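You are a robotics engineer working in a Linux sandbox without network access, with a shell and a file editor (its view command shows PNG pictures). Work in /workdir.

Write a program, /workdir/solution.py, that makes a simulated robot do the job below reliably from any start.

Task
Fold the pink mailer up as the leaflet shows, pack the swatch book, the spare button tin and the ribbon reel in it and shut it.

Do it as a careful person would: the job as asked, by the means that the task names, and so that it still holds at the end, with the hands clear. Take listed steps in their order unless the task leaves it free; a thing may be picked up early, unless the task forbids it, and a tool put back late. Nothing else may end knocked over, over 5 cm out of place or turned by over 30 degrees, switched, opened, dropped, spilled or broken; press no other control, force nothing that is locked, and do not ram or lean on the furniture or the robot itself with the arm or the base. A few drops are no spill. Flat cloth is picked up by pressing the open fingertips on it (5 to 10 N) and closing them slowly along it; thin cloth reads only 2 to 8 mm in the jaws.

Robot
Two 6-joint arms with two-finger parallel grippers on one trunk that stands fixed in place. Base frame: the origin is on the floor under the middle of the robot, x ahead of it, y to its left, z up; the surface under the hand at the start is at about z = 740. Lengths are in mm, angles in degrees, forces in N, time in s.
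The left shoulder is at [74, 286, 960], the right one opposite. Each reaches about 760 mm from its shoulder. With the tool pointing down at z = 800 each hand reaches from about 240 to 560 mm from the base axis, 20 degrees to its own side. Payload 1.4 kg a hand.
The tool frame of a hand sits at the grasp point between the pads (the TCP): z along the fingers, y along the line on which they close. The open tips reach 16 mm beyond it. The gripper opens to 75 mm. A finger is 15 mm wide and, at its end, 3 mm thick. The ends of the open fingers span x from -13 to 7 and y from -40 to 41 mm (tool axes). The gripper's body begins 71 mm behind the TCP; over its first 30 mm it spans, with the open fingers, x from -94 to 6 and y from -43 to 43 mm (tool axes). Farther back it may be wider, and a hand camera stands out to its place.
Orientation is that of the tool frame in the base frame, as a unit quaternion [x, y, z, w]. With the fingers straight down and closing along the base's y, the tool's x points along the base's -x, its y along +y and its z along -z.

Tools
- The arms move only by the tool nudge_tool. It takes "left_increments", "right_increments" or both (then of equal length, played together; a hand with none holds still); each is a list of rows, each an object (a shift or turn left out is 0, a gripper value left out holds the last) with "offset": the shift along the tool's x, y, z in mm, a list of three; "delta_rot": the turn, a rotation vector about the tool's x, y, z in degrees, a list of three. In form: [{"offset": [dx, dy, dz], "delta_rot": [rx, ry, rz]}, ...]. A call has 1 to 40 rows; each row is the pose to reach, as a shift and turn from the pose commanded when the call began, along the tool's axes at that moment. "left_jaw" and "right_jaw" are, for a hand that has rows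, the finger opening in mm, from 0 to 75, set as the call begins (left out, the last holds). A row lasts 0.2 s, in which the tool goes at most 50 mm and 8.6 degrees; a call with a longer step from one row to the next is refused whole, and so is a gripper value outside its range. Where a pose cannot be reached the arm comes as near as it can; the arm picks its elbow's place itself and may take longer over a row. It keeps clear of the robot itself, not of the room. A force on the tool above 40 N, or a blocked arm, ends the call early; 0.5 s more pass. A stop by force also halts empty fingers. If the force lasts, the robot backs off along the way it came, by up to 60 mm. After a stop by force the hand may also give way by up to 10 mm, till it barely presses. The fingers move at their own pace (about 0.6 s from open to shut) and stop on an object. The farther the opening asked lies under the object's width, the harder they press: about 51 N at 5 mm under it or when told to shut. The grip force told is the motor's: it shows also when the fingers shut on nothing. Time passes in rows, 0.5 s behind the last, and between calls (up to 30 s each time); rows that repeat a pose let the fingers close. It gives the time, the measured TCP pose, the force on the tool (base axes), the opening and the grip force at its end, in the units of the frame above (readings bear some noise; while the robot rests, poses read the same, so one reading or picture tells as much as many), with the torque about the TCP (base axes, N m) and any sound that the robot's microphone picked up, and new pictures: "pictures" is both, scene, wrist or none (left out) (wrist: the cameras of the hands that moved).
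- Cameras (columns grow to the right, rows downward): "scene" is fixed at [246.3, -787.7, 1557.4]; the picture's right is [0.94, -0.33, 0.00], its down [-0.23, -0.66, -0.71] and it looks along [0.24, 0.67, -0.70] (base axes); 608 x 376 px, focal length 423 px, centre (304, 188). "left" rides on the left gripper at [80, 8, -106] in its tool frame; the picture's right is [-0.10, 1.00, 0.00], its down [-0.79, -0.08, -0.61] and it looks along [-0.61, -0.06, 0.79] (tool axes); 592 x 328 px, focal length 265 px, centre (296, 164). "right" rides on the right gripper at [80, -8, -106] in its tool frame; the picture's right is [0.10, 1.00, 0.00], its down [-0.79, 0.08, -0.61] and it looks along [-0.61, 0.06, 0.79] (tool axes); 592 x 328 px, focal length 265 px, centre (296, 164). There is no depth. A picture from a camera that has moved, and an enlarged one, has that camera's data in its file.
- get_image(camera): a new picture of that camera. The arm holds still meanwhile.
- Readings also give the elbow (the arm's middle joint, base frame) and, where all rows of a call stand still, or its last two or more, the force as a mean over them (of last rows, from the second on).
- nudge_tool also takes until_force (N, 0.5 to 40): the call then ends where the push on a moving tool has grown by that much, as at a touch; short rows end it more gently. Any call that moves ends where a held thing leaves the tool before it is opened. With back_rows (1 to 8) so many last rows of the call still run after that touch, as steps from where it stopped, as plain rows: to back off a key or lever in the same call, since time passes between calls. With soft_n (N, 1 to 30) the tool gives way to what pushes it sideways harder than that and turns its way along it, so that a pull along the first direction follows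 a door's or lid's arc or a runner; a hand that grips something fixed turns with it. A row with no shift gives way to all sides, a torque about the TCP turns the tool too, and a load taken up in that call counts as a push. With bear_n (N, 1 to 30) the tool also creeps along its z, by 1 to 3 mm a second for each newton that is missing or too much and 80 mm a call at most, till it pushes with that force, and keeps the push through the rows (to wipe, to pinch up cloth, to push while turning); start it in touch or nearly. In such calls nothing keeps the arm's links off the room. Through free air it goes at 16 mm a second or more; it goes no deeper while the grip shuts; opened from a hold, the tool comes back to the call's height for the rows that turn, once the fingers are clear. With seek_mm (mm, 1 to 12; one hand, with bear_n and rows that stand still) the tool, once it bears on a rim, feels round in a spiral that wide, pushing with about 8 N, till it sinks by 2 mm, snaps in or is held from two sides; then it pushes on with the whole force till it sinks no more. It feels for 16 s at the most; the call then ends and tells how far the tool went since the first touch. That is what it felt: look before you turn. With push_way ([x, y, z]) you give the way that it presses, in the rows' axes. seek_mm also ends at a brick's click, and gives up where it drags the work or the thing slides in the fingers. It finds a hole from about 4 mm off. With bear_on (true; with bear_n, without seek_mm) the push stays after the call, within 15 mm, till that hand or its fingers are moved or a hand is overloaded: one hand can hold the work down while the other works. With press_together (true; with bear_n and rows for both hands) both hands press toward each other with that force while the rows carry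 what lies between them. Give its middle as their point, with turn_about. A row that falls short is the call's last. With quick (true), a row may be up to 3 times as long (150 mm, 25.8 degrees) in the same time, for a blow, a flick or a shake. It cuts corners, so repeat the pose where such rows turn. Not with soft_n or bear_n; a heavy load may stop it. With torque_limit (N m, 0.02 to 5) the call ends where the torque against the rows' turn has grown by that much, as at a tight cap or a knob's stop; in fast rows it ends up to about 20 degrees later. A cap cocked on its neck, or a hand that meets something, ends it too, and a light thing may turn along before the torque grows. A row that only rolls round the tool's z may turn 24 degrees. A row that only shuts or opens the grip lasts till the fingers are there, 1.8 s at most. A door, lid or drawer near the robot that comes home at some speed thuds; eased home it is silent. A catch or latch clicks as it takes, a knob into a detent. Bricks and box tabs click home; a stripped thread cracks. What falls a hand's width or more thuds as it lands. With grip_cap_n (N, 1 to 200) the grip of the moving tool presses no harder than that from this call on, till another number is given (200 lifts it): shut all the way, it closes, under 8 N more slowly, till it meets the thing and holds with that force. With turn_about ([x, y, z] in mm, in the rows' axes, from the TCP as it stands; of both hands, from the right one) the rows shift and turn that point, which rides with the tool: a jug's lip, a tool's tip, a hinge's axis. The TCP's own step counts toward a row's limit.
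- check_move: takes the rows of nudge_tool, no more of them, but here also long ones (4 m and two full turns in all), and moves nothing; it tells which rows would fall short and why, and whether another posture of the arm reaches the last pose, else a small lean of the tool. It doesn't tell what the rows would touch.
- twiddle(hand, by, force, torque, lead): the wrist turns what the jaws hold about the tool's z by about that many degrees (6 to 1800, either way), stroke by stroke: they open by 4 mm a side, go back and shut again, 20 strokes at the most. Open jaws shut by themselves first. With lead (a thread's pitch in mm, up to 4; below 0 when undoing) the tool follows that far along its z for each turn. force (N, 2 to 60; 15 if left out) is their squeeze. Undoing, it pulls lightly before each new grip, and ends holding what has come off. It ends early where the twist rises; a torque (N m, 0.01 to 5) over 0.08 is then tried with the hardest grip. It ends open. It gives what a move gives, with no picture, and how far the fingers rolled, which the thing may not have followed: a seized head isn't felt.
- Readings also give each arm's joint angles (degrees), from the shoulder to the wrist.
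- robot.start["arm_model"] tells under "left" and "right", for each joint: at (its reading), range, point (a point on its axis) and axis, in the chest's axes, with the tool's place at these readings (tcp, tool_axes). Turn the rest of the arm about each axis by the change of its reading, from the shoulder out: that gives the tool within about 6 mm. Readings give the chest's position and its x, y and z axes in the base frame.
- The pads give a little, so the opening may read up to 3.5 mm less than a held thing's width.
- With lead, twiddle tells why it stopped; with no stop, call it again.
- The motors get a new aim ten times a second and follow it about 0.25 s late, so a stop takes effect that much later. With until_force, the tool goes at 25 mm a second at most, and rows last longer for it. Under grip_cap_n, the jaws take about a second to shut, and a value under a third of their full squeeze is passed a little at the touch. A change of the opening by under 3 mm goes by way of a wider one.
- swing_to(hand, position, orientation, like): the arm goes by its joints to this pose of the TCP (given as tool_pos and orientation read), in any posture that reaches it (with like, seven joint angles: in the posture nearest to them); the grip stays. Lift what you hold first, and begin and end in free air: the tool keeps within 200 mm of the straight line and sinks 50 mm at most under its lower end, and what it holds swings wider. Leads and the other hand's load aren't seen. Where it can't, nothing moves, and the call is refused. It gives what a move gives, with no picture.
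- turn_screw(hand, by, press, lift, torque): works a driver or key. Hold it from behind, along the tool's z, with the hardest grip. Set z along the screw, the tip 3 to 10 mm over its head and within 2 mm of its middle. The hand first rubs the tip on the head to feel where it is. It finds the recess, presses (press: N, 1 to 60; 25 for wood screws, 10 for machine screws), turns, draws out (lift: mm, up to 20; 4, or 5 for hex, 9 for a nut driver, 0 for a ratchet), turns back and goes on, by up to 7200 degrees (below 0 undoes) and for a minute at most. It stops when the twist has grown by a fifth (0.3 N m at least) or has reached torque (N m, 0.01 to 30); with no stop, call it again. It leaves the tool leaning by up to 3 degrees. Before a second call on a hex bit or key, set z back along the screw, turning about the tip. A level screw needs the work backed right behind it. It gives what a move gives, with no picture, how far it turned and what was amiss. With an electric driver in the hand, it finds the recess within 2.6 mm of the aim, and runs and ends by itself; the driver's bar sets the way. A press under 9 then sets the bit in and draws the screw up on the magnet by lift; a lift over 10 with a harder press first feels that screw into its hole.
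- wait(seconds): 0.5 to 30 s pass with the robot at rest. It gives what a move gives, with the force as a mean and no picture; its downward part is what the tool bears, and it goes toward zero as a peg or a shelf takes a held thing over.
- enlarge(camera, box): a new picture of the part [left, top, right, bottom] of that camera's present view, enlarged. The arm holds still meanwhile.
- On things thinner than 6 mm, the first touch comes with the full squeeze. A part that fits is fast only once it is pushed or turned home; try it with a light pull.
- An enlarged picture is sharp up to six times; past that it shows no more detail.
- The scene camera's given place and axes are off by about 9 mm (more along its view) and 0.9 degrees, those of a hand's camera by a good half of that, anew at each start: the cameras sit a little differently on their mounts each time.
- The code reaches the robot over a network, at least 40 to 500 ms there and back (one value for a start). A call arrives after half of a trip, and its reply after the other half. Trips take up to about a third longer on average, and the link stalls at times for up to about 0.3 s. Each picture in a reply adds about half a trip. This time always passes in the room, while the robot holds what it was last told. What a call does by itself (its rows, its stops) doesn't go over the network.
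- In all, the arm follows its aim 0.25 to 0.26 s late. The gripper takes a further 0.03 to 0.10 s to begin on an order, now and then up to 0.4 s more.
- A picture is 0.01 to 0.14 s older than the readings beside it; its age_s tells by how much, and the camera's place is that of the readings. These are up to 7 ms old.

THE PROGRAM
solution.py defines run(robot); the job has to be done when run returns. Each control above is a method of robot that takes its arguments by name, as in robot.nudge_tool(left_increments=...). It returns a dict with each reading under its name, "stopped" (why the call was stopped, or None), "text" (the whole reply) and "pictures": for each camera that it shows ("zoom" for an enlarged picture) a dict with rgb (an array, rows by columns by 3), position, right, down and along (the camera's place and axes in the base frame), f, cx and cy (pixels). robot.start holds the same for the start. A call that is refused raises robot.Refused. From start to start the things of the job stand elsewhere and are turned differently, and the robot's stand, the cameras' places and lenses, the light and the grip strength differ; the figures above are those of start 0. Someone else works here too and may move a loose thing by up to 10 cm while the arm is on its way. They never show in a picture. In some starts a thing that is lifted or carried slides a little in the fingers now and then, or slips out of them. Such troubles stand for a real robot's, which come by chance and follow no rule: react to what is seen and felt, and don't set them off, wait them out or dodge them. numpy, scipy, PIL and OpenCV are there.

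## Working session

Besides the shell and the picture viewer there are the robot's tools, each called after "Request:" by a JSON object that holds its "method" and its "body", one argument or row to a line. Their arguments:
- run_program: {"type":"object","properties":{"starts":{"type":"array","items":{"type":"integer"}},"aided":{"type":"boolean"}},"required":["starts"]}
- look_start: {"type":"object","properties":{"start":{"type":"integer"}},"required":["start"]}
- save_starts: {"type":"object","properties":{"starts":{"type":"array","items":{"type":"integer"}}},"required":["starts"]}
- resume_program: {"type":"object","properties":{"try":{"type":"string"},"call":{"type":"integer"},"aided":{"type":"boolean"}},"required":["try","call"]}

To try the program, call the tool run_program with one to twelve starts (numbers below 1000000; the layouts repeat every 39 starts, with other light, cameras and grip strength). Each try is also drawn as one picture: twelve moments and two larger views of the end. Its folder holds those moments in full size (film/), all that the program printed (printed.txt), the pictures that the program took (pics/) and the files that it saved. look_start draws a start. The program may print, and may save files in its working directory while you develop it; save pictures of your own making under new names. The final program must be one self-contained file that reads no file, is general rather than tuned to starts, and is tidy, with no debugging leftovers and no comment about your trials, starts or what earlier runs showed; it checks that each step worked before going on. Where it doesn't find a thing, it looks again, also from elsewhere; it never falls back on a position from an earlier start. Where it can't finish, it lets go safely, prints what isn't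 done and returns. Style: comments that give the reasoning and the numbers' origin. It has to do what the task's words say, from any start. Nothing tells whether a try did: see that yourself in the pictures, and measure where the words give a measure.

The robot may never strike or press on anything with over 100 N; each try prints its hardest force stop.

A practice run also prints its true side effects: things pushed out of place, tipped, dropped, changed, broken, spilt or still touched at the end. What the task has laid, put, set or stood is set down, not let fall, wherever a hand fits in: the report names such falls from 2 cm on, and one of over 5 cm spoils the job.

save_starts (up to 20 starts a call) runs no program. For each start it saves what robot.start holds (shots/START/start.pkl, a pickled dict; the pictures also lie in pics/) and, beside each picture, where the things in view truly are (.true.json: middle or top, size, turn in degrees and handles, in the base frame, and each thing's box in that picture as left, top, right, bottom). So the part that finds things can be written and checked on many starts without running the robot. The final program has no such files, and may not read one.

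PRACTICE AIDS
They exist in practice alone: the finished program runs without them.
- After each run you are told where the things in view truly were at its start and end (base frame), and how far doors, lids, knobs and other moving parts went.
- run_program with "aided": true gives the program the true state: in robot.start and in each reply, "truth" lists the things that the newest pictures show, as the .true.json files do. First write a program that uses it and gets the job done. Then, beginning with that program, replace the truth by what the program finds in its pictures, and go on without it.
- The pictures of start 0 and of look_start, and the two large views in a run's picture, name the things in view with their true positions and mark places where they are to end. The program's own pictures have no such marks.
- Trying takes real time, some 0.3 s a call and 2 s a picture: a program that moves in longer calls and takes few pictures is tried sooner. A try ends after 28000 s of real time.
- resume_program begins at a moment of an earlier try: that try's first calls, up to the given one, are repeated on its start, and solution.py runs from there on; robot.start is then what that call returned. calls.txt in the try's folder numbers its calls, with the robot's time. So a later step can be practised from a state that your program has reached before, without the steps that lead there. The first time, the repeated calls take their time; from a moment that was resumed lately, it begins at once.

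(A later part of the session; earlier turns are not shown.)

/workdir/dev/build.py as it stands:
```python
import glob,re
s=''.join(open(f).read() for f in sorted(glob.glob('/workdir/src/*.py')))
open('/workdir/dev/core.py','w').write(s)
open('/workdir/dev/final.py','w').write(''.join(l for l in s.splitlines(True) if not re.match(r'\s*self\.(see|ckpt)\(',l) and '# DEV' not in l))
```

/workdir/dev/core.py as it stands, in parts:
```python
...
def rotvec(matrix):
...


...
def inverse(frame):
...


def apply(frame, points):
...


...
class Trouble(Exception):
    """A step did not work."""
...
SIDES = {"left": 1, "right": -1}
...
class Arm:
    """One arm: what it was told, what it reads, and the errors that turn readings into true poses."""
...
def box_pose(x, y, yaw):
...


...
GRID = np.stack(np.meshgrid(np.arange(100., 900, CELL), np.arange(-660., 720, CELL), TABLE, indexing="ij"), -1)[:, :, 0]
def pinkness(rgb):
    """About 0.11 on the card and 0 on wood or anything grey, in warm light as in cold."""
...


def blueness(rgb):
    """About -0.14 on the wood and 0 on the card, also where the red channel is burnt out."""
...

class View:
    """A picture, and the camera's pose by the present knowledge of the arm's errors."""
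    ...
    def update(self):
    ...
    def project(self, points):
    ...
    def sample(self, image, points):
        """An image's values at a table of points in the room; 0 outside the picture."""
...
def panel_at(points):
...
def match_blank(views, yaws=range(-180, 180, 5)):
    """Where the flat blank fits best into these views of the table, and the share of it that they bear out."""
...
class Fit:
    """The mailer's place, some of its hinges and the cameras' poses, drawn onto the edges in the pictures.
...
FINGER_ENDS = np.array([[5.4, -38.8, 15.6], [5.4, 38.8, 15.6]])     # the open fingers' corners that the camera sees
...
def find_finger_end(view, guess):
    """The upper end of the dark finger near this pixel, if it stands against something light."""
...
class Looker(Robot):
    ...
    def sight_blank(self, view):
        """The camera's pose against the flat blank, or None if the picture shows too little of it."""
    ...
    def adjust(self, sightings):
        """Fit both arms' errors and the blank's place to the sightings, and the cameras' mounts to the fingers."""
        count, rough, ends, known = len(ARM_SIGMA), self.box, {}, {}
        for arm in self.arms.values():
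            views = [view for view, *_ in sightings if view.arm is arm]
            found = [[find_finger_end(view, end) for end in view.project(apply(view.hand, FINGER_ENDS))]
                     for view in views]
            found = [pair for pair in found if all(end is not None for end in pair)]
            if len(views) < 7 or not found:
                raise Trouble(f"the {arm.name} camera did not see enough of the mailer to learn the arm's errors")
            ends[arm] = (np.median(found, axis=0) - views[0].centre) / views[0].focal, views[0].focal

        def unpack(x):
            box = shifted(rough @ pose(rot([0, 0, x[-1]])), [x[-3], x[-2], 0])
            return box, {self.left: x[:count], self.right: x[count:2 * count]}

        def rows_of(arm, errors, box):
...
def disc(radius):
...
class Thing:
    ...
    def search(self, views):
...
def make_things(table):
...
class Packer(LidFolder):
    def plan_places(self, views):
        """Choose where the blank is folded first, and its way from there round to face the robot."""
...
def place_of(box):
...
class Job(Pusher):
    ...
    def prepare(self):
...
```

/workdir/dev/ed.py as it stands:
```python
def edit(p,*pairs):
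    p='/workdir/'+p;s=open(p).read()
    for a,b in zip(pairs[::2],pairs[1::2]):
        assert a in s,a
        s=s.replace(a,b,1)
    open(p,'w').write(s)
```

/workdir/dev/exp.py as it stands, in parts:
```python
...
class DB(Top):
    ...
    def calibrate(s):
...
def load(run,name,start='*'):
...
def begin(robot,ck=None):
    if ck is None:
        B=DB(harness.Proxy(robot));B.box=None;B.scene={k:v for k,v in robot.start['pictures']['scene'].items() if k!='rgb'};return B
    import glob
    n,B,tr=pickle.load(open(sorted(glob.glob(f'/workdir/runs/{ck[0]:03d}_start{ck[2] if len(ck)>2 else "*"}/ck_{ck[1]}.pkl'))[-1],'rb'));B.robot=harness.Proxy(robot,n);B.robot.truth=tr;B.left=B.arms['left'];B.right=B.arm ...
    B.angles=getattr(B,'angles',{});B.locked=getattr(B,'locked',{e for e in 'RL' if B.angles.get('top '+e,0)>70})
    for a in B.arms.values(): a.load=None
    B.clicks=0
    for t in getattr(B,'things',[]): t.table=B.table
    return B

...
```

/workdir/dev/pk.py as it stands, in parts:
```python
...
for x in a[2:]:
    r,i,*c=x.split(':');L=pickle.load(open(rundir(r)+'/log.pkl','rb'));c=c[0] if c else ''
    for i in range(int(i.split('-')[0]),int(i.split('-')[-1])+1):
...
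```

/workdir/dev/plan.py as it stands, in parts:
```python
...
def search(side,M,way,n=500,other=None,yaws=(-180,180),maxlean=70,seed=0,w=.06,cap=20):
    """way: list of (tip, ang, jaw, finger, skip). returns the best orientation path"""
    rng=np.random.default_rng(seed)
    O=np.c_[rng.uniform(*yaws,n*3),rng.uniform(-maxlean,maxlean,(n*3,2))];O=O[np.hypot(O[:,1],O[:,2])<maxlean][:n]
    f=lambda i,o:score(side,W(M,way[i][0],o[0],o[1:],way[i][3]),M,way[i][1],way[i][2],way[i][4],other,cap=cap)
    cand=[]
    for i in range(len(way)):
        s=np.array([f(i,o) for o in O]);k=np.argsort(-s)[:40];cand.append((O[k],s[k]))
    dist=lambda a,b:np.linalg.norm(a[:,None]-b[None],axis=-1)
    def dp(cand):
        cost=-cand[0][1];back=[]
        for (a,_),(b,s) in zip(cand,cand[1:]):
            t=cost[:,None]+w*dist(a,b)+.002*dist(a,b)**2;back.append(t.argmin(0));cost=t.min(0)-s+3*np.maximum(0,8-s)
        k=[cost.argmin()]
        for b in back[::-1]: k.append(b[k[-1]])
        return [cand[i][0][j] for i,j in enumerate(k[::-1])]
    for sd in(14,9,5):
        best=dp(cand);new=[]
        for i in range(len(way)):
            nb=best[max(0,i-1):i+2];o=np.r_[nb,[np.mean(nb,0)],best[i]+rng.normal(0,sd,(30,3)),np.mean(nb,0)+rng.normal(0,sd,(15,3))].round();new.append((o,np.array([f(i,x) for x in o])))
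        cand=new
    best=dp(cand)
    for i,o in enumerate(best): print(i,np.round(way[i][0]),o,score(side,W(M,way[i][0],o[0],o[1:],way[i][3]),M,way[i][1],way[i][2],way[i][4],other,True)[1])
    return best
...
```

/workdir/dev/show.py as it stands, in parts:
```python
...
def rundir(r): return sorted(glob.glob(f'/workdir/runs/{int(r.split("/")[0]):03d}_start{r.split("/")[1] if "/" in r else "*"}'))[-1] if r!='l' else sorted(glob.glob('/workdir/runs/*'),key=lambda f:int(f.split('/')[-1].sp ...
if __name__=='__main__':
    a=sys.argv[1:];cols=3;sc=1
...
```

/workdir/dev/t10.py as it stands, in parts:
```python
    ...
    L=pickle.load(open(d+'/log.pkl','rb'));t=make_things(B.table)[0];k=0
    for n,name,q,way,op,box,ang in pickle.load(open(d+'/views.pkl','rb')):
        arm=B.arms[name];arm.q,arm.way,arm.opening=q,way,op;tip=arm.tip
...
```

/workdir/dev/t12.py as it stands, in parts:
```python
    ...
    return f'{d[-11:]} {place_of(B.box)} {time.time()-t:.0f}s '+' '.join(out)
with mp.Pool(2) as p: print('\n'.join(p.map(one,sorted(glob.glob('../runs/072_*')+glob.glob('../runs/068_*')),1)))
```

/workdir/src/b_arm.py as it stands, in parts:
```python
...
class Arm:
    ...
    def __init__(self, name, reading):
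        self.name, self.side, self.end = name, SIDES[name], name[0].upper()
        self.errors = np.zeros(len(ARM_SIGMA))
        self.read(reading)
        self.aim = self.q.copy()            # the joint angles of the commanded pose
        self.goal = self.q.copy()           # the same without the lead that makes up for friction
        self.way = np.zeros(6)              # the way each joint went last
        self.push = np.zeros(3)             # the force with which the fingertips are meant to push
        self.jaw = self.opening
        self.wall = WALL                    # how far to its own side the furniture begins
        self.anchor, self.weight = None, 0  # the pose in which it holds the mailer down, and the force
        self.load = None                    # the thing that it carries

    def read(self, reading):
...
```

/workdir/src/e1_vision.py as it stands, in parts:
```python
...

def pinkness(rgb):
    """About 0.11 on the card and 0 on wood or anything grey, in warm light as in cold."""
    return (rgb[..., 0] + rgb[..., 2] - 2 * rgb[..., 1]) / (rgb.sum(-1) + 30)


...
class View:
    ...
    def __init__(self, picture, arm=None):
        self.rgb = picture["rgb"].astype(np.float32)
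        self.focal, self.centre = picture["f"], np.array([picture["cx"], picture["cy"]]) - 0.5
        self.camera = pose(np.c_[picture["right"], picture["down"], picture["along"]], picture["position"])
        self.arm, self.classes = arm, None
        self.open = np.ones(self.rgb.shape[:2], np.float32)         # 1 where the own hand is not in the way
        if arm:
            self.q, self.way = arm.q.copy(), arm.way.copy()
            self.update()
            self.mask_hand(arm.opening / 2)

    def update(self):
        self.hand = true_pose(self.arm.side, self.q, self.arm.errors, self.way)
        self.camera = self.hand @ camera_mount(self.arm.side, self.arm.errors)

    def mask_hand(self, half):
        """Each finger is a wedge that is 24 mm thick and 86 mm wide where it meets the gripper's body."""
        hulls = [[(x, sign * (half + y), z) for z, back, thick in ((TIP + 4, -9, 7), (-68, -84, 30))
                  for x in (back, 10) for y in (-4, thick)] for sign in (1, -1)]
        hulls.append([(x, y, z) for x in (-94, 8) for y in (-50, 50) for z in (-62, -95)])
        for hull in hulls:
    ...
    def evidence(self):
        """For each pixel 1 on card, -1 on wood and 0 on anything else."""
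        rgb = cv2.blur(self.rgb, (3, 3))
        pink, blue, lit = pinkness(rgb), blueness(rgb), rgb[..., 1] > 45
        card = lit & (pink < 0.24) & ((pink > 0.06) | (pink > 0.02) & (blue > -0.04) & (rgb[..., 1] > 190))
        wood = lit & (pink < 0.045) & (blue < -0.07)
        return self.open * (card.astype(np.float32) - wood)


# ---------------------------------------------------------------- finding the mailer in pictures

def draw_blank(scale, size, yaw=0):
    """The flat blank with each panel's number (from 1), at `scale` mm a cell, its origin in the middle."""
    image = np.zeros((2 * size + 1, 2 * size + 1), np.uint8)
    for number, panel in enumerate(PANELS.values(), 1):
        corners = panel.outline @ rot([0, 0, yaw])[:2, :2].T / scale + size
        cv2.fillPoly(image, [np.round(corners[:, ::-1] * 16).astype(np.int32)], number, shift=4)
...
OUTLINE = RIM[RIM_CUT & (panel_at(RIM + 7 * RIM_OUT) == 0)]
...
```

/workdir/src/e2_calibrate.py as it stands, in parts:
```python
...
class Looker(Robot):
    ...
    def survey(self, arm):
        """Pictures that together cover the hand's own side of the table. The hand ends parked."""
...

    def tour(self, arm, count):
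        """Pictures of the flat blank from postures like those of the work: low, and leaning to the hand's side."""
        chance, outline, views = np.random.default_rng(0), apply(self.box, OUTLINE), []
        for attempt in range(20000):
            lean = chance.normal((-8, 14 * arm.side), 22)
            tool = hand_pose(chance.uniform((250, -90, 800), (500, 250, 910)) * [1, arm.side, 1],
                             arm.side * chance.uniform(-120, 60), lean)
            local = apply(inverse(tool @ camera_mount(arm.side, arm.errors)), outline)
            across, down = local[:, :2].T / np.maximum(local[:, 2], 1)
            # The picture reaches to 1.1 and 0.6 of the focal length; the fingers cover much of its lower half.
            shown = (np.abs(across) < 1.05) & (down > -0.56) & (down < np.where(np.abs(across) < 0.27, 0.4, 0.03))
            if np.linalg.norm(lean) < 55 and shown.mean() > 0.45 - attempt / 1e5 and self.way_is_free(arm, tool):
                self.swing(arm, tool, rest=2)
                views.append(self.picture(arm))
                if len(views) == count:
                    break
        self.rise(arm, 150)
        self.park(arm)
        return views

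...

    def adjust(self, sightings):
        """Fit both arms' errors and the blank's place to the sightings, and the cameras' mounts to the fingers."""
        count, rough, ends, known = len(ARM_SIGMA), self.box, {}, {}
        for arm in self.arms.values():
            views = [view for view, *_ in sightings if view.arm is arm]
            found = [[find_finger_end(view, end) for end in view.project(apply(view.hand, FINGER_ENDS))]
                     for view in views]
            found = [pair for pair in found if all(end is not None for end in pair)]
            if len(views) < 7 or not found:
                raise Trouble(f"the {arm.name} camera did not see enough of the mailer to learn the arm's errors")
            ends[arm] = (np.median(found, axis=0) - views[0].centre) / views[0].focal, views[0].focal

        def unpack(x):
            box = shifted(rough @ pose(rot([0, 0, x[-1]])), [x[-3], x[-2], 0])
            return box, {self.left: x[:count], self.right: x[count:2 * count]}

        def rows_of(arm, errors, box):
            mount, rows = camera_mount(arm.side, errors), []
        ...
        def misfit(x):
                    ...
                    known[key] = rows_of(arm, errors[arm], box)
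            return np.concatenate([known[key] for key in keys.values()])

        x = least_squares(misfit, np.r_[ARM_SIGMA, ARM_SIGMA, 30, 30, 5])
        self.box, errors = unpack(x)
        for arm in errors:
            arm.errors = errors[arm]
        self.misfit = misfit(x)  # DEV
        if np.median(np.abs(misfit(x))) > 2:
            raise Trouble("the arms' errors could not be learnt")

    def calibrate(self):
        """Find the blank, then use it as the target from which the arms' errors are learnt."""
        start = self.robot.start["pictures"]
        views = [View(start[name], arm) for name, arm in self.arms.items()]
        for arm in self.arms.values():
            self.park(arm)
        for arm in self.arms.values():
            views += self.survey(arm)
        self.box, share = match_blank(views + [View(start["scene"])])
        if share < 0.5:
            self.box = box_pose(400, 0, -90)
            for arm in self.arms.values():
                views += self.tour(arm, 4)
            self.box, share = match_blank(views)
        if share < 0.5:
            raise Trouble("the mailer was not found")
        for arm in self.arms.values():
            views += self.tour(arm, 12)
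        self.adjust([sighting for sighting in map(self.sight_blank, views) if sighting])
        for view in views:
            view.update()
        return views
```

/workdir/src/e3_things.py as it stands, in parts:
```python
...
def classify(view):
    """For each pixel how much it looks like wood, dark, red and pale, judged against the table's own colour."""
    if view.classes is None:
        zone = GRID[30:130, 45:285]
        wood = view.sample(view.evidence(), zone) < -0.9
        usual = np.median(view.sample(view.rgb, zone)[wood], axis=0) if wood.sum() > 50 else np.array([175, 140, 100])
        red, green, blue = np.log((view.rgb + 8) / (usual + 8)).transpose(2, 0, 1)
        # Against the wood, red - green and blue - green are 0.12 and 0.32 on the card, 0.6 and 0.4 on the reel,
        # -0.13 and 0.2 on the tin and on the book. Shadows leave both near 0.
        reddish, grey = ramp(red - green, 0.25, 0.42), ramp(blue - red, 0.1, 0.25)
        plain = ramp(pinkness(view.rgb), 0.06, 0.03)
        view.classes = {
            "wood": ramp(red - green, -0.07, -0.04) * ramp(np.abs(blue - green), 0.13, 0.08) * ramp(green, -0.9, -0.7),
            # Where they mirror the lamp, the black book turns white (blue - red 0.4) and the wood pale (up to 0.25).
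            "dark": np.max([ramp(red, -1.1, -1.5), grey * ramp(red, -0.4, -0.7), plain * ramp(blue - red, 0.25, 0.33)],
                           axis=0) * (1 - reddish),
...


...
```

```bash
cd /workdir/dev; cat > t14.py <<'EOF'
# offline calibration diagnosis: t14.py 074/69
import sys,pickle
from exp import *
from show import *
def get(d):
    L=pickle.load(open(d+'/log.pkl','rb'));vs=pickle.load(open(d+'/views.pkl','rb'))
    class R: start=L[0]
    B=Job(R);V=[]
    for n,name,q,way,op,box,ang in vs:
        arm=B.arms[name];arm.q,arm.way,arm.opening=q,way,op
        p=dict(L[n]['pictures'][name]);p['rgb']=cv2.imdecode(p['jpg'],1);V.append(View(p,arm));V[-1].n=n
        if box is not None: B.box=box
        if n>90: break
    return B,V,L
if __name__=='__main__':
    B,V,L=get('../runs/'+sys.argv[1].replace('/','_start'))
    print(place_of(B.box))
    for v in V:
        box,s=match_blank([v], rotvec(B.box)[2] + np.arange(-12, 13, 4))
        fit = Fit([v], box, {}, {"box": (1e-3, 1e-3), "camera": (4, 25)}, (24, 16, 10, 6, 4, 3, 3))
        print(v.n,v.arm.name,round(s,2),fit.met.sum(),round(fit.share,2),[None if e is None else e.round() for e in [find_finger_end(v,end) for end in v.project(apply(v.hand,FINGER_ENDS))]])
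EOF
python3 t14.py 074/69; python3 pk.py 0.55 3 74/69:19-27 74/69:64-72
```

```text
[480.  28. -40.]
4 left 0.59 199 0.75 [array([236., 139.]), array([371., 127.])]
6 left 0.65 283 0.85 [array([236., 139.]), array([370., 128.])]
8 left 0.52 183 0.86 [array([236., 139.]), array([370., 128.])]
10 left 0.57 212 0.89 [array([236., 139.]), array([370., 127.])]
12 left 0.45 181 0.91 [None, None]
14 left 0.34 158 0.86 [None, array([370., 128.])]
16 right 0.42 86 0.87 [None, array([371., 142.])]
18 right 0.39 101 0.91 [array([231., 128.]), None]
20 right 0.39 50 0.25 [array([231., 129.]), array([371., 142.])]
22 right 0.37 85 0.62 [None, array([371., 142.])]
24 right 0.34 66 0.82 [None, array([375., 142.])]
26 right 0.19 100 0.96 [array([231., 129.]), array([371., 142.])]
28 left 0.62 241 0.8 [array([236., 140.]), array([370., 128.])]
30 left 0.48 193 0.84 [array([236., 139.]), array([370., 128.])]
32 left 0.6 208 0.85 [array([236., 139.]), array([371., 127.])]
34 left 0.59 208 0.8 [array([236., 139.]), array([370., 128.])]
36 left 0.61 221 0.83 [array([236., 139.]), array([370., 128.])]
38 left 0.44 224 0.8 [array([236., 139.]), array([370., 128.])]
40 left 0.47 169 0.88 [array([236., 139.]), array([370., 127.])]
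42 left 0.54 228 0.84 [array([202., 134.]), array([370., 128.])]
44 left 0.54 202 0.81 [array([236., 139.]), array([371., 128.])]
46 left 0.55 227 0.85 [array([236., 139.]), array([370., 128.])]
48 left 0.56 244 0.74 [None, array([370., 128.])]
50 left 0.46 182 0.82 [array([236., 139.]), None]
54 right 0.38 198 0.84 [None, array([371., 142.])]
56 right 0.39 225 0.39 [array([231., 129.]), array([371., 142.])]
58 right 0.43 94 0.45 [array([230., 129.]), array([371., 142.])]
60 right 0.35 61 0.23 [array([231., 129.]), array([371., 142.])]
62 right 0.38 128 0.78 [array([231., 129.]), array([371., 142.])]
64 right 0.41 201 0.68 [array([231., 129.]), array([371., 142.])]
66 right 0.44 132 0.31 [array([231., 129.]), array([371., 141.])]
68 right 0.3 147 0.5 [array([230., 129.]), array([371., 142.])]
70 right 0.4 49 0.24 [array([231., 129.]), array([371., 142.])]
72 right 0.26 156 0.89 [None, None]
74 right 0.41 72 0.23 [None, array([371., 142.])]
76 right 0.4 37 0.16 [array([231., 129.]), None]
9
```

View /workdir/dev/a.png

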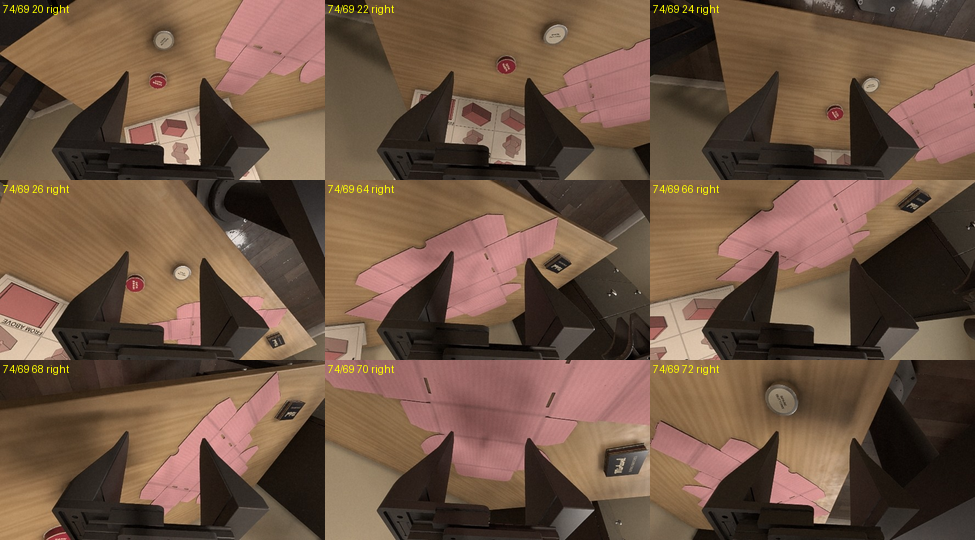

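```bash
cd /workdir/dev; cat > t15.py <<'EOF'
from t14 import *
import glob,multiprocessing as mp,time
def one(d):
    B,V,L=get(d);V=[View(L[0]['pictures'][n],Arm(n,L[0])) for n in ()]+V[:36]
    out=d[8:]
    S=[B.sight_blank(v) for v in V]
    cnt=lambda:[sum(1 for s in S if s and s[0].arm is a) for a in B.arms.values()]
    out+=f' first {cnt()}'
    import core
    try:
        B.adjust([s for s in S if s])
    except Trouble as e: return out+str(e)
    for v in V: v.update()
    S=[s or B.sight_blank(v) for s,v in zip(S,V)]
    out+=f' second {cnt()}'
    e1=[a.errors.copy() for a in B.arms.values()]
    B.adjust([s for s in S if s])
    return out+f' {B.left.errors[3:6]} {B.right.errors[3:6]} rms {np.sqrt((B.misfit**2).mean()):.2f}'
if __name__=='__main__':
    with mp.Pool(2) as p: print('\n'.join(p.map(one,sorted(sum([glob.glob('../runs/'+a) for a in sys.argv[1:]],[])),1)))
EOF
sed -i 's/if len(views) < 7 or not found/if len(views) < 1 or not found/' core.py; time python3 t15.py '074_*' '073_*'
```

```text
073_start23 first [17, 12] second [18, 15] [1.6 1.5 1.3] [-1.4 -1.2 -0.9] rms 0.94
073_start24 first [14, 17] second [14, 17] [-2.2  2.1 -1.1] [-3.5 -1.  -1.9] rms 1.07
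073_start27 first [17, 18] second [17, 18] [ 0.3  0.4 -0. ] [ 1.9 -0.2  3.1] rms 0.95
073_start28 first [15, 16] second [15, 16] [-0.   0.7 -5.1] [-0.5 -1.5  2.4] rms 0.96
073_start30 first [17, 5] second [17, 13] [ 0.5 -1.3 -2. ] [ 6.6  0.9 -2.6] rms 0.93
073_start31 first [17, 15] second [17, 15] [-4.2  0.5  0.1] [-1.8  0.1  0.1] rms 0.96
073_start34 first [13, 15] second [13, 15] [ 2.  -0.6  1.9] [-1.5 -0.3  0.1] rms 0.99
073_start37 first [13, 17] second [16, 17] [ 0.7 -2.7 -2.1] [-2.5  0.3  2.5] rms 1.05
074_start40 first [18, 15] second [18, 18] [-0.4 -2.3  6. ] [-6.2 -0.5 -2.9] rms 1.06
074_start44 first [1, 16]the left camera did not see enough of the mailer to learn the arm's errors
074_start47 first [17, 6] second [17, 8] [-0.7 -0.1 -0.7] [1.8 0.1 0.8] rms 1.09
074_start53 first [16, 13] second [16, 16] [ 1.4  2.  -1.3] [ 4.8  0.8 -0.5] rms 1.07
074_start56 first [11, 15] second [11, 16] [-0.1 -1.   3.2] [-2.5  0.3 -2.2] rms 0.90
074_start58 first [14, 12] second [16, 12] [0.9 1.2 0.6] [ 1.2 -1.7  2.4] rms 0.90
074_start66 first [14, 15] second [14, 18] [ 0.1  0.4 -0.1] [ 1.9 -0.1  3.2] rms 0.98
074_start67 first [16, 17] second [17, 17] [-0.1  0.6 -5. ] [-0.6 -1.4  2.5] rms 1.06
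074_start69 first [17, 3] second [17, 13] [ 0.3 -1.3 -1.9] [ 6.5  1.  -2.4] rms 0.92
074_start73 first [15, 17] second [16, 17] [ 1.9 -0.6  1.9] [-1.7 -0.4  0. ] rms 1.01
074_start74 first [14, 11] second [16, 13] [ 0.  -0.6  1.4] [ 0.3 -0.  -1.7] rms 0.88
074_start76 first [18, 18] second [18, 18] [ 0.5 -2.7 -2.3] [-2.5  0.4  2.6] rms 1.05
real	1m23.010s
user	2m36.259s
sys	0m0.931s
```

```bash
cd /workdir/dev; grep -E "gauge|misfit" ../runs/074_start44/log.txt ../runs/072_start5/log.txt; python3 t14.py 074/44 | head -32 | cut -c1-100; python3 pk.py 0.55 3 74/44:4-14 74/44:28-32
```

```text
../runs/074_start44/log.txt:gauge [-10.1   3.7] 0.62
../runs/074_start44/log.txt:misfit 26 0.54
../runs/072_start5/log.txt:gauge [-5.7  3.5] 0.36
../runs/072_start5/log.txt:misfit 31 0.56
[451.8  95.  -10.4]
4 left 0.32 220 0.73 [None, array([373., 131.])]
6 left 0.31 45 0.17 [array([220., 144.]), array([373., 131.])]
8 left 0.37 187 0.74 [array([220., 144.]), None]
10 left 0.38 153 0.74 [array([220., 145.]), array([372., 131.])]
12 left 0.3 180 0.79 [None, array([373., 131.])]
14 left 0.26 23 0.17 [array([220., 145.]), array([373., 131.])]
16 right 0.41 168 0.83 [None, None]
18 right 0.36 66 0.94 [array([221., 131.]), None]
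20 right 0.17 102 0.93 [None, array([367., 143.])]
22 right 0.21 127 0.88 [None, array([368., 143.])]
24 right 0.22 133 0.89 [None, None]
26 right 0.27 126 0.86 [None, None]
28 left 0.31 62 0.24 [array([226., 144.]), array([372., 132.])]
30 left 0.29 17 0.12 [array([220., 145.]), array([372., 132.])]
32 left 0.31 93 0.4 [array([204., 132.]), array([373., 131.])]
34 left 0.51 92 0.39 [array([220., 145.]), array([372., 131.])]
36 left 0.23 33 0.13 [array([220., 145.]), array([373., 132.])]
38 left 0.32 26 0.26 [array([220., 145.]), array([373., 131.])]
40 left 0.3 48 0.21 [array([220., 144.]), None]
42 left 0.38 57 0.19 [array([220., 145.]), array([373., 131.])]
44 left 0.32 59 0.22 [None, array([372., 131.])]
46 left 0.39 67 0.27 [array([220., 144.]), array([373., 132.])]
48 left 0.47 96 0.45 [array([220., 145.]), array([372., 132.])]
50 left 0.43 61 0.2 [array([220., 145.]), array([373., 131.])]
54 right 0.59 251 0.88 [None, array([368., 143.])]
56 right 0.56 216 0.82 [array([221., 131.]), None]
58 right 0.57 224 0.76 [array([221., 131.]), array([368., 143.])]
60 right 0.6 209 0.83 [array([221., 131.]), array([368., 143.])]
62 right 0.58 255 0.84 [None, array([368., 143.])]
64 right 0.56 246 0.79 [array([221., 131.]), array([368., 143.])]
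66 right 0.63 316 0.87 [array([221., 131.]), array([368., 143.])]
9
```

View /workdir/dev/a.png

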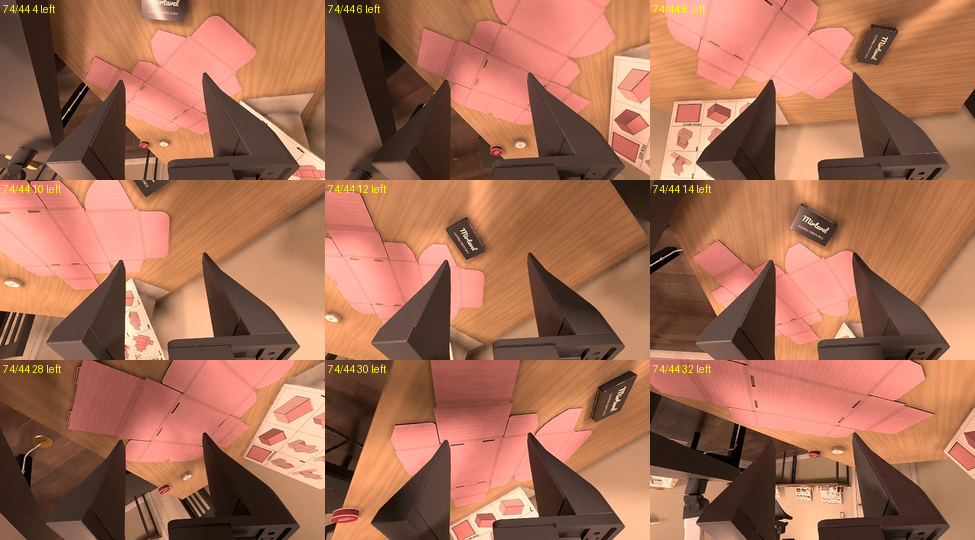

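Request:
{"method": "save_starts", "body": {
  "starts": [1000,1001,1002,1003,1004,1005,1006,1007,1008,1009,1010,1011,1012,1013,1014,1015,1016,1017,1018,44]
}}

```text
shots/1000: start.pkl, pics/000_scene.true.json, pics/000_right.true.json, pics/000_left.true.json
shots/1001: start.pkl, pics/000_scene.true.json, pics/000_right.true.json, pics/000_left.true.json
shots/1002: start.pkl, pics/000_scene.true.json, pics/000_right.true.json, pics/000_left.true.json
shots/1003: start.pkl, pics/000_scene.true.json, pics/000_right.true.json, pics/000_left.true.json
shots/1004: start.pkl, pics/000_scene.true.json, pics/000_right.true.json, pics/000_left.true.json
shots/1005: start.pkl, pics/000_scene.true.json, pics/000_right.true.json, pics/000_left.true.json
shots/1006: start.pkl, pics/000_scene.true.json, pics/000_right.true.json, pics/000_left.true.json
shots/1007: start.pkl, pics/000_scene.true.json, pics/000_right.true.json, pics/000_left.true.json
shots/1008: start.pkl, pics/000_scene.true.json, pics/000_right.true.json, pics/000_left.true.json
shots/1009: start.pkl, pics/000_scene.true.json, pics/000_right.true.json, pics/000_left.true.json
shots/1010: start.pkl, pics/000_scene.true.json, pics/000_right.true.json, pics/000_left.true.json
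shots/1011: start.pkl, pics/000_scene.true.json, pics/000_right.true.json, pics/000_left.true.json
shots/1012: start.pkl, pics/000_scene.true.json, pics/000_right.true.json, pics/000_left.true.json
shots/1013: start.pkl, pics/000_scene.true.json, pics/000_right.true.json, pics/000_left.true.json
shots/1014: start.pkl, pics/000_scene.true.json, pics/000_right.true.json, pics/000_left.true.json
shots/1015: start.pkl, pics/000_scene.true.json, pics/000_right.true.json, pics/000_left.true.json
shots/1016: start.pkl, pics/000_scene.true.json, pics/000_right.true.json, pics/000_left.true.json
shots/1017: start.pkl, pics/000_scene.true.json, pics/000_right.true.json, pics/000_left.true.json
shots/1018: start.pkl, pics/000_scene.true.json, pics/000_right.true.json, pics/000_left.true.json
shots/44: start.pkl, pics/000_scene.true.json, pics/000_right.true.json, pics/000_left.true.json
```

```bash
cd /workdir/dev; ls ../shots/44 ../shots/44/pics; cat t9.py; python3 -c "
import json,glob
d=json.load(open(glob.glob('../shots/44/pics/*left.true.json')[0]));print(str(d)[:600])"
```

```text
../shots/44:
pics
start.pkl

../shots/44/pics:
000_left.json
000_left.png
000_left.true.json
000_right.json
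000_right.png
000_right.true.json
000_scene.json
000_scene.png
000_scene.true.json
import pickle,sys
from exp import *
def views_of(d):
    n0,B,_=pickle.load(open(d+'/ck_start.pkl','rb'));L=pickle.load(open(d+'/log.pkl','rb'));V=[];box=None
    for n,name,q,way,op,bx,ang in pickle.load(open(d+'/views.pkl','rb')):
        if n>(76 if n0>76 else n0): break
        arm=B.arms[name];arm.q,arm.way,arm.opening=q,way,op;p=dict(L[n]['pictures'][name]);p['rgb']=cv2.imdecode(p['jpg'],1);V.append(View(p,arm))
    return B,V,L
if __name__=='__main__':
  ims=[]
  for s in sys.argv[1:]:
    B,V,L=views_of('../runs/'+s.replace('/','_start'))
    w=[(v.sample(v.open,GRID)>.99)*unit(v.camera[:3,3]-GRID)[...,2]**3 for v in V]
    im=(sum(a[...,None]*v.sample(v.rgb,GRID) for a,v in zip(w,V))/(sum(w)[...,None]+1e-6)).astype('u1')
    T=free_table(V,B.box);wood=from_above(V,'wood',GRID)
    im=np.hstack([im,np.dstack([wood*255]*3).astype('u1')]);e=np.hstack([(T>0)&(T<5)]*2);im[e]=(0,255,0)
    im=np.ascontiguousarray(im[::-1,::-1]);cv2.putText(im,s+f' {B.left.wall:.0f}',(5,14),0,.5,(255,255,0));ims.append(im[:,:])
  ims+=[ims[0]*0]*(len(ims)%2)
  cv2.imwrite('a.png',np.vstack([np.hstack(ims[i:i+2]) for i in range(0,len(ims),2)])[...,::-1])
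{'time_s': 0.0, 'things': [{'name': 'pink mailer', 'centre': [462.0, 91.0, 741.0], 'size': [186.0, 113.0, 3.0], 'yaw': -11.0, 'tilt': 0, 'foot_top_z': [740.0, 743.0], 'box': [163, 54, 267, 187]}, {'name': 'swatch book', 'centre': [350.0, 376.0, 748.0], 'size': [85.0, 52.0, 16.0], 'yaw': 20.0, 'tilt': 0, 'foot_top_z': [740.0, 756.0], 'box': [435, 0, 502, 59]}, {'name': 'pink mailer inside', 'top': [463.0, 95.0, 743.0], 'size': [142.0, 86.0], 'yaw': -11.0}, {'name': 'spare button tin', 'centre': [583.0, -149.0, 748.0], 'size': [46.0, 46.0, 16.0], 'yaw': 105.0, 'tilt': 0, 'foot_top_z': [740.0, 75
```

```bash
cd /workdir/dev; cat > t16.py <<'EOF'
# colours of wood, card and fingers in the start pictures
import pickle,glob,json
from exp import *
import os
def cols(st,d):
    th={x['name']:x for f in glob.glob(d+'/pics/*.true.json') for x in json.load(open(f))['things']}
    m=th['pink mailer'];box=box_pose(*m['centre'][:2],m['yaw']);out=[]
    P=panel_at(apply(inverse(box),GRID))>0
    card=cv2.erode(P.astype('u1'),disc(8))>0;wood=(cv2.dilate(P.astype('u1'),disc(8))==0)&(GRID[...,0]>280)&(GRID[...,0]<560)&(abs(GRID[...,1])<420)
    for n in SIDES:
        v=View(st['pictures'][n],Arm(n,st));ok=v.sample(v.open,GRID)>.99;rgb=v.sample(v.rgb,GRID)
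        fing=np.median(v.rgb[300:325,200:400].reshape(-1,3),0)
        out.append((n,np.median(rgb[ok&card],0),np.median(rgb[ok&wood],0),fing,(ok&card).sum(),(ok&wood).sum()))
    return out
if __name__=='__main__':
  R=[]
  for d in glob.glob('../shots/*'):
    st=pickle.load(open(d+'/start.pkl','rb'))
    for n,c,w,f,nc,nw in cols(st,d):
        if nc>100 and nw>100: R.append((pinkness(w),d[9:],n[0],c,w,f,pinkness(c),blueness(c),blueness(w)))
  R.sort(key=lambda r:r[0])
  print(len(R))
  for r in R[:6]+R[len(R)//2-2:len(R)//2+2]+R[-10:]: print(r[1],r[2],r[3],r[4],r[5],*[f'{x:.3f}' for x in (r[6],r[0],r[7],r[8])])
  A=np.array([[r[6],r[0],r[7],r[8],*r[4]] for r in R]);print(np.percentile(A,[0,5,50,95,100],axis=0).round(3).tolist())
EOF
python3 t16.py 2>&1 | grep -v -i warn
```

```text
118
15 r [226.1 183.  191.2] [161.6 141.  104. ] [38. 37. 35.] 0.082 -0.038 0.021 -0.140
14 l [211.2 166.1 177.8] [151.4 134.  101.2] [49. 51. 51.] 0.097 -0.037 0.032 -0.129
36 r [185.3 143.9 151.1] [144.4 125.4  92.6] [39. 39. 37.] 0.095 -0.035 0.023 -0.138
29 r [188.3 143.2 149.9] [152.9 133.2 100. ] [35. 32. 29.] 0.101 -0.032 0.021 -0.131
28 l [217.2 165.1 172. ] [160.6 137.6 101.1] [64. 64. 62.] 0.101 -0.031 0.019 -0.141
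1006 l [181.2 141.9 154.1] [134.  117.6  90. ] [42. 44. 44.] 0.101 -0.030 0.039 -0.121
1018 l [227.3 162.9 163.2] [179.9 144.1 103.2] [60. 54. 50.] 0.111 -0.011 0.001 -0.153
1016 l [230.1 154.9 145.2] [192.9 147.4  96.7] [66. 56. 47.] 0.117 -0.011 -0.030 -0.192
1002 r [233.3 172.  177.7] [175.6 142.9 105.3] [41. 37. 33.] 0.110 -0.011 0.016 -0.140
1005 l [206.8 142.6 137.1] [156.7 121.9  82.9] [41. 36. 31.] 0.114 -0.011 -0.018 -0.173
1009 r [225.1 158.9 167.9] [162.3 127.5  94.9] [55. 49. 47.] 0.129 0.006 0.026 -0.134
32 r [206.6 139.1 137.3] [151.8 113.1  76.9] [61. 53. 47.] 0.128 0.007 -0.006 -0.172
25 r [225.5 151.  151.9] [200.4 152.6 110.2] [53. 45. 41.] 0.135 0.011 0.003 -0.150
10 r [206.5 144.4 155.1] [152.9 120.8  93.5] [24. 21. 19.] 0.136 0.012 0.033 -0.117
1017 r [237.4 158.7 157.6] [162.8 120.2  84.3] [44. 37. 32.] 0.133 0.017 -0.003 -0.160
5 r [226.9 209.5 218.1] [102.5  83.6  70.2] [56. 54. 53.] 0.038 0.019 0.019 -0.077
3 l [234.1 165.2 179.3] [180.3 144.4 117.9] [53. 48. 49.] 0.136 0.020 0.039 -0.094
44 r [242.9 180.6 188. ] [90.2 73.7 63. ] [107. 106. 109.] 0.109 0.023 0.019 -0.068
5 l [170.8 121.5 123.7] [117.1  88.   66.8] [26. 24. 22.] 0.116 0.027 0.008 -0.121
44 l [254.1 150.5 136.8] [243.8 158.  102.4] [90. 67. 58.] 0.157 0.057 -0.045 -0.198
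[[0.026, -0.038, -0.045, -0.198, 90.227, 73.688, 62.969], [0.089, -0.03, -0.017, -0.171, 127.097, 102.213, 72.833], [0.116, -0.011, 0.014, -0.143, 160.229, 130.279, 95.494], [0.13, 0.013, 0.04, -0.111, 204.409, 163.999, 123.489], [0.157, 0.057, 0.048, -0.068, 243.766, 196.694, 156.939]]
```

```bash
cd /workdir; cat > /tmp/e.py <<'EOF'
import sys; sys.path.insert(0,'dev')
from ed import edit
edit('src/e1_vision.py',
'''def pinkness(rgb):
    """About 0.11 on the card and 0 on wood or anything grey, in warm light as in cold."""''',
'''WOOD = np.array([174, 140, 102.])           # the table's colour in a picture that has no colour cast


def pinkness(rgb):
    """About 0.11 on the card and 0 on wood or anything grey."""''',
'''            self.mask_hand(arm.opening / 2)

''',
'''            self.mask_hand(arm.opening / 2)
            self.balance(arm.gains)

    def balance(self, gains):
        """Take a colour cast out. Where red is burnt out it is guessed from green, between the wood's and the card's."""
        burnt = self.rgb[..., 0] > 250
        self.rgb = self.rgb * np.float32(gains)
        self.rgb[..., 0] = np.maximum(self.rgb[..., 0], 1.3 * burnt * self.rgb[..., 1])
        self.rgb = np.minimum(self.rgb, 255)

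''',
'''        return self.open * (card.astype(np.float32) - wood)
''',
'''        return self.open * (card.astype(np.float32) - wood)


def colour_gains(views):
    """The factors for red, green and blue that give the table its own colour in these pictures of one camera."""
    zone = GRID[40:115, 60:270]
    rgb = np.concatenate([view.sample(view.rgb * view.open[..., None], zone).reshape(-1, 3) for view in views])
    wood = rgb[(blueness(rgb) < -0.08) & (rgb[:, 1] > 70) & (rgb[:, 0] < 245)]
    return WOOD / WOOD[1] / np.median(wood / wood[:, 1:2], axis=0) if len(wood) > 300 else np.ones(3)
''')
edit('src/e3_things.py',"else np.array([175, 140, 100])","else WOOD")
edit('src/b_arm.py',
'''        self.read(reading)
        self.aim = self.q.copy() ''',
'''        self.gains = np.ones(3)             # what takes the colour cast out of its camera's pictures
        self.read(reading)
        self.aim = self.q.copy() ''')
edit('src/e2_calibrate.py',
'''        chance, outline, views = np.random.default_rng(0), apply(self.box, OUTLINE), []
''',
'''        chance, outline, views = np.random.default_rng(count), apply(self.box, OUTLINE), []
''',
'''    def adjust(self, sightings):
''',
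'''    def sight_all(self, views, sightings):
        """Try the views again that gave no sighting yet, and count each arm's sightings."""
        for view in views:
            view.update()
            sightings[view] = sightings.get(view) or self.sight_blank(view)
        return {arm: sum(view.arm is arm for view in sightings if sightings[view]) for arm in self.arms.values()}

    def learn_errors(self, views):
        """A wrist may be off by more than the search for edges reaches, so the errors are learnt in rounds."""
        sightings = {}
        for arm in self.arms.values():
            for arm.errors[[3, 5]] in ((0, 0), (6, 0), (-6, 0), (0, 6), (0, -6)):       # its pitch and roll
                if self.sight_all([view for view in views if view.arm is arm], sightings)[arm] >= 5:
                    break
        for more in (0, 8, 9):
            self.adjust(list(filter(None, sightings.values())))
            counts = self.sight_all(views, sightings)
            if min(counts.values()) >= 10:
                break
            views += self.tour(min(counts, key=counts.get), 8 + more)
            counts = self.sight_all(views, sightings)
        if min(counts.values()) < 6 or self.adjust(list(filter(None, sightings.values()))) > 2:
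            raise Trouble("the arms' errors could not be learnt")
        for view in views:
            view.update()

    def adjust(self, sightings):
''',
'''        """Fit both arms' errors and the blank's place to the sightings, and the cameras' mounts to the fingers."""
''',
'''        """Fit both arms' errors and the blank's place to the sightings, and the cameras' mounts to the fingers.

        Gives the usual misfit that is left, in sigmas.
        """
''',
'''            if len(views) < 7 or not found:
''','''            if not found:
''',
'''        if np.median(np.abs(misfit(x))) > 2:
            raise Trouble("the arms' errors could not be learnt")
''','''        return np.median(np.abs(misfit(x)))
''',
'''            views += self.survey(arm)
        self.box, share = match_blank(views + [View(start["scene"])])
''',
'''            views += self.survey(arm)
            own = [view for view in views if view.arm is arm]
            arm.gains = colour_gains(own)
            for view in own:
                view.balance(arm.gains)
        scene = View(start["scene"])
        scene.balance(colour_gains([scene]))
        self.box, share = match_blank(views + [scene])
''',
'''        self.adjust([sighting for sighting in map(self.sight_blank, views) if sighting])
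        for view in views:
            view.update()
''','''        self.learn_errors(views)
''')
EOF
python3 /tmp/e.py; grep -n "def learn_errors" -A22 src/e2_calibrate.py
```

```text
103:    def learn_errors(self, views):
104-        """A wrist may be off by more than the search for edges reaches, so the errors are learnt in rounds."""
105-        sightings = {}
106-        for arm in self.arms.values():
107-            for arm.errors[[3, 5]] in ((0, 0), (6, 0), (-6, 0), (0, 6), (0, -6)):       # its pitch and roll
108-                if self.sight_all([view for view in views if view.arm is arm], sightings)[arm] >= 5:
109-                    break
110-        for more in (0, 8, 9):
111-            self.adjust(list(filter(None, sightings.values())))
112-            counts = self.sight_all(views, sightings)
113-            if min(counts.values()) >= 10:
114-                break
115-            views += self.tour(min(counts, key=counts.get), 8 + more)
116-            counts = self.sight_all(views, sightings)
117-        if min(counts.values()) < 6 or self.adjust(list(filter(None, sightings.values()))) > 2:
118-            raise Trouble("the arms' errors could not be learnt")
119-        for view in views:
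120-            view.update()
121-
122-    def adjust(self, sightings):
123-        """Fit both arms' errors and the blank's place to the sightings, and the cameras' mounts to the fingers.
124-
125-        Gives the usual misfit that is left, in sigmas.
```

```bash
cd /workdir; cat > /tmp/e.py <<'EOF'
import sys,re; sys.path.insert(0,'dev')
from ed import edit
s=open('src/e2_calibrate.py').read()
a=s.index('    def sight_all');b=s.index('    def adjust')
s=s[:a]+'''    def sight_all(self, views, sightings):
        """Try the views that gave no sighting yet, by what is now known of the arms. Counts each arm's sightings."""
        for view in views:
            view.update()
            if view not in sightings and (sighting := self.sight_blank(view)):
                sightings[view] = sighting
        return {arm: sum(view.arm is arm for view in sightings) for arm in self.arms.values()}

    def learn_errors(self, views):
        """A wrist may be off by more than the search for edges reaches, so the errors are learnt in two rounds."""
        sightings = {}
        for arm in self.arms.values():
            for pitch, roll in ((0, 0), (6, 0), (-6, 0), (0, 6), (0, -6)):
                arm.errors[3], arm.errors[5] = pitch, roll
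                if self.sight_all([view for view in views if view.arm is arm], sightings)[arm] >= 5:
                    break
        self.adjust(sightings.values())
        counts = self.sight_all(views, sightings)
        for seed in (1, 2):
            if min(counts.values()) < 10:
                views += self.tour(min(counts, key=counts.get), 8, seed)
                counts = self.sight_all(views, sightings)
        if min(counts.values()) < 6 or self.adjust(sightings.values()) > 2:
            raise Trouble("the arms' errors could not be learnt")
        for view in views:
            view.update()

'''+s[b:]
s=s.replace("def tour(self, arm, count):","def tour(self, arm, count, seed=0):").replace("default_rng(count)","default_rng(seed)")
open('src/e2_calibrate.py','w').write(s)
edit('dev/exp.py',"        a.load=None" if 0 else "for a in B.arms.values(): a.load=None","for a in B.arms.values(): a.load=None;a.gains=getattr(a,'gains',np.ones(3))")
EOF
python3 /tmp/e.py; python3 dev/build.py; cd dev; cat > t15.py <<'EOF'
# offline prepare(): calibration, table, things, from the stored pictures
from t14 import *
import glob,multiprocessing as mp,time
def prep(d):
    L=pickle.load(open(d+'/log.pkl','rb'));vs=pickle.load(open(d+'/views.pkl','rb'))[:36]
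    class R: start=L[0]
    B=Job(R);it=iter(vs);B.park=lambda a:None;B.extra=0
    def pic(n,name,q,way,op,*_):
        arm=B.arms[name];arm.q,arm.way,arm.opening=q,way,op
        p=dict(L[n]['pictures'][name]);p['rgb']=cv2.imdecode(p['jpg'],1);v=View(p,arm);v.n=n;return v
    B.pic=pic
    B.survey=lambda arm:[pic(*next(it)) for _ in range(6)]
    def tour(arm,count,seed=0):
        if seed or count<12: B.extra+=1;return []
        return [pic(*next(it)) for _ in range(count)]
    B.tour=tour;sa=B.sight_all;B.cs=[]
    def sight_all(v,s): c=sa(v,s);B.cs.append(tuple(c.values()));return c
    B.sight_all=sight_all
    V=B.calibrate();tr={}
    for n in range(0,76):
        for x in L.get(n,{}).get('truth') or []: tr.setdefault(x['name'],x)
    m=tr['pink mailer'];B.G=B.box@inverse(box_pose(*m['centre'][:2],m['yaw']));B.plan_places(V)
    return B,V,L,tr
def one(d):
    out=d[8:]
    try: B,V,L,tr=prep(d)
    except Trouble as e: return out+str(e)
    out+=f' {B.cs[:-1 if B.extra else None]} x{B.extra} rms {np.sqrt((B.misfit**2).mean()):.2f} wall {B.left.wall:.0f} {B.right.wall:.0f}'
    for t in make_things(B.table):
        P=apply(B.G,tr[t.name]['centre']);p,s=t.search(V);out+=f' | {s:.2f} {np.hypot(*(p[:2,3]-P[:2])):.0f}'
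    return out
if __name__=='__main__':
    with mp.Pool(2) as p: print('\n'.join(p.map(one,sorted(sum([glob.glob('../runs/'+a) for a in sys.argv[1:]],[])),1)))
EOF
time python3 t15.py '074_*' '073_*' '072_*'
```

```text
072_start1 [(19, 0), (19, 14), (19, 19)] x0 rms 1.05 wall 583 710 | 0.78 4 | 0.52 4 | 0.87 4
072_start12 [(18, 0), (18, 13), (19, 15)] x0 rms 0.97 wall 731 550 | 0.80 5 | 0.67 5 | 0.86 4
072_start14 [(18, 0), (18, 11), (18, 18)] x0 rms 1.06 wall 587 706 | 0.84 4 | 0.67 1 | 0.87 2
072_start17 [(18, 0), (18, 15), (18, 16)] x0 rms 0.87 wall 687 606 | 0.80 4 | 0.64 7 | 0.82 4
072_start19 [(16, 0), (16, 11), (17, 13)] x0 rms 1.06 wall 643 654 | 0.80 1 | 0.54 8 | 0.87 5
072_start21 [(17, 0), (17, 19), (18, 19)] x0 rms 0.92 wall 535 762 | 0.79 4 | 0.58 5 | 0.87 3
072_start28 [(16, 0), (16, 17), (16, 17)] x0 rms 1.00 wall 495 790 | 0.83 3 | 0.74 4 | 0.87 2
072_start32 [(18, 0), (18, 9), (19, 11)] x0 rms 1.28 wall 731 554 | 0.80 4 | 0.66 3 | 0.78 6
072_start35 [(19, 0), (19, 7), (19, 8), (19, 8)] x2 rms 1.01 wall 683 610 | 0.65 4 | 0.57 5 | 0.85 3
072_start38 [(15, 0), (15, 17), (16, 17)] x0 rms 0.85 wall 683 610 | 0.72 2 | 0.56 6 | 0.87 5
072_start5 [(18, 0), (18, 8), (19, 8), (19, 8)] x2 rms 1.01 wall 731 272 | 0.80 3 | 0.56 2 | 0.72 6
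072_start8 [(17, 0), (17, 8), (17, 10)] x0 rms 1.04 wall 687 602 | 0.75 4 | 0.67 10 | 0.82 7
073_start23 [(18, 0), (18, 15), (19, 16)] x0 rms 1.00 wall 695 602 | 0.76 3 | 0.55 4 | 0.85 5
073_start24 [(15, 0), (15, 18), (16, 18)] x0 rms 1.09 wall 639 650 | 0.81 4 | 0.58 5 | 0.87 4
073_start27 [(18, 0), (18, 18), (18, 18)] x0 rms 0.98 wall 539 754 | 0.85 4 | 0.64 5 | 0.86 2
073_start28 [(16, 0), (16, 16), (16, 17)] x0 rms 0.99 wall 495 790 | 0.83 3 | 0.73 3 | 0.87 2
073_start30 [(18, 0), (18, 5), (18, 14)] x0 rms 0.98 wall 535 758 | 0.78 3 | 0.57 7 | 0.86 4
073_start31 [(18, 0), (18, 16), (18, 16)] x0 rms 1.03 wall 731 554 | 0.73 4 | 0.66 4 | 0.86 5
073_start34 [(15, 0), (15, 16), (15, 16)] x0 rms 1.03 wall 687 606 | 0.81 6 | 0.54 3 | 0.84 3
073_start37 [(16, 0), (16, 19), (17, 19)] x0 rms 1.07 wall 587 706 | 0.82 4 | 0.62 6 | 0.81 3
074_start40 [(19, 0), (19, 16), (19, 19)] x0 rms 1.04 wall 587 708 | 0.76 3 | 0.62 4 | 0.82 4
074_start44 [(15, 0), (15, 16), (19, 17)] x0 rms 1.08 wall 731 272 | 0.71 2 | 0.59 6 | 0.84 3
074_start47 [(18, 0), (18, 7), (18, 9), (18, 9)] x2 rms 1.10 wall 687 606 | 0.78 3 | 0.52 10 | 0.87 6
074_start53 [(16, 0), (16, 12), (16, 17)] x0 rms 1.01 wall 587 706 | 0.85 4 | 0.60 2 | 0.86 3
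074_start56 [(14, 0), (14, 16), (14, 17)] x0 rms 0.89 wall 687 606 | 0.78 3 | 0.65 5 | 0.85 2
074_start58 [(16, 0), (16, 12), (18, 13)] x0 rms 0.99 wall 643 650 | 0.72 1 | 0.57 8 | 0.89 5
074_start66 [(15, 0), (15, 16), (15, 19)] x0 rms 1.01 wall 539 750 | 0.81 4 | 0.73 4 | 0.84 2
074_start67 [(18, 0), (18, 18), (18, 18)] x0 rms 1.09 wall 495 790 | 0.84 5 | 0.69 3 | 0.87 2
074_start69 [(18, 0), (18, 4), (18, 14), (18, 14)] x0 rms 0.92 wall 535 758 | 0.77 4 | 0.61 6 | 0.86 4
074_start73 [(17, 0), (17, 18), (17, 18)] x0 rms 1.04 wall 683 602 | 0.83 6 | 0.58 3 | 0.84 3
074_start74 [(15, 0), (15, 13), (16, 14)] x0 rms 0.95 wall 687 606 | 0.65 4 | 0.52 5 | 0.81 3
074_start76 [(19, 0), (19, 19), (19, 19)] x0 rms 1.05 wall 587 706 | 0.81 5 | 0.61 6 | 0.82 5
real	3m14.016s
user	6m14.336s
sys	0m1.515s
```

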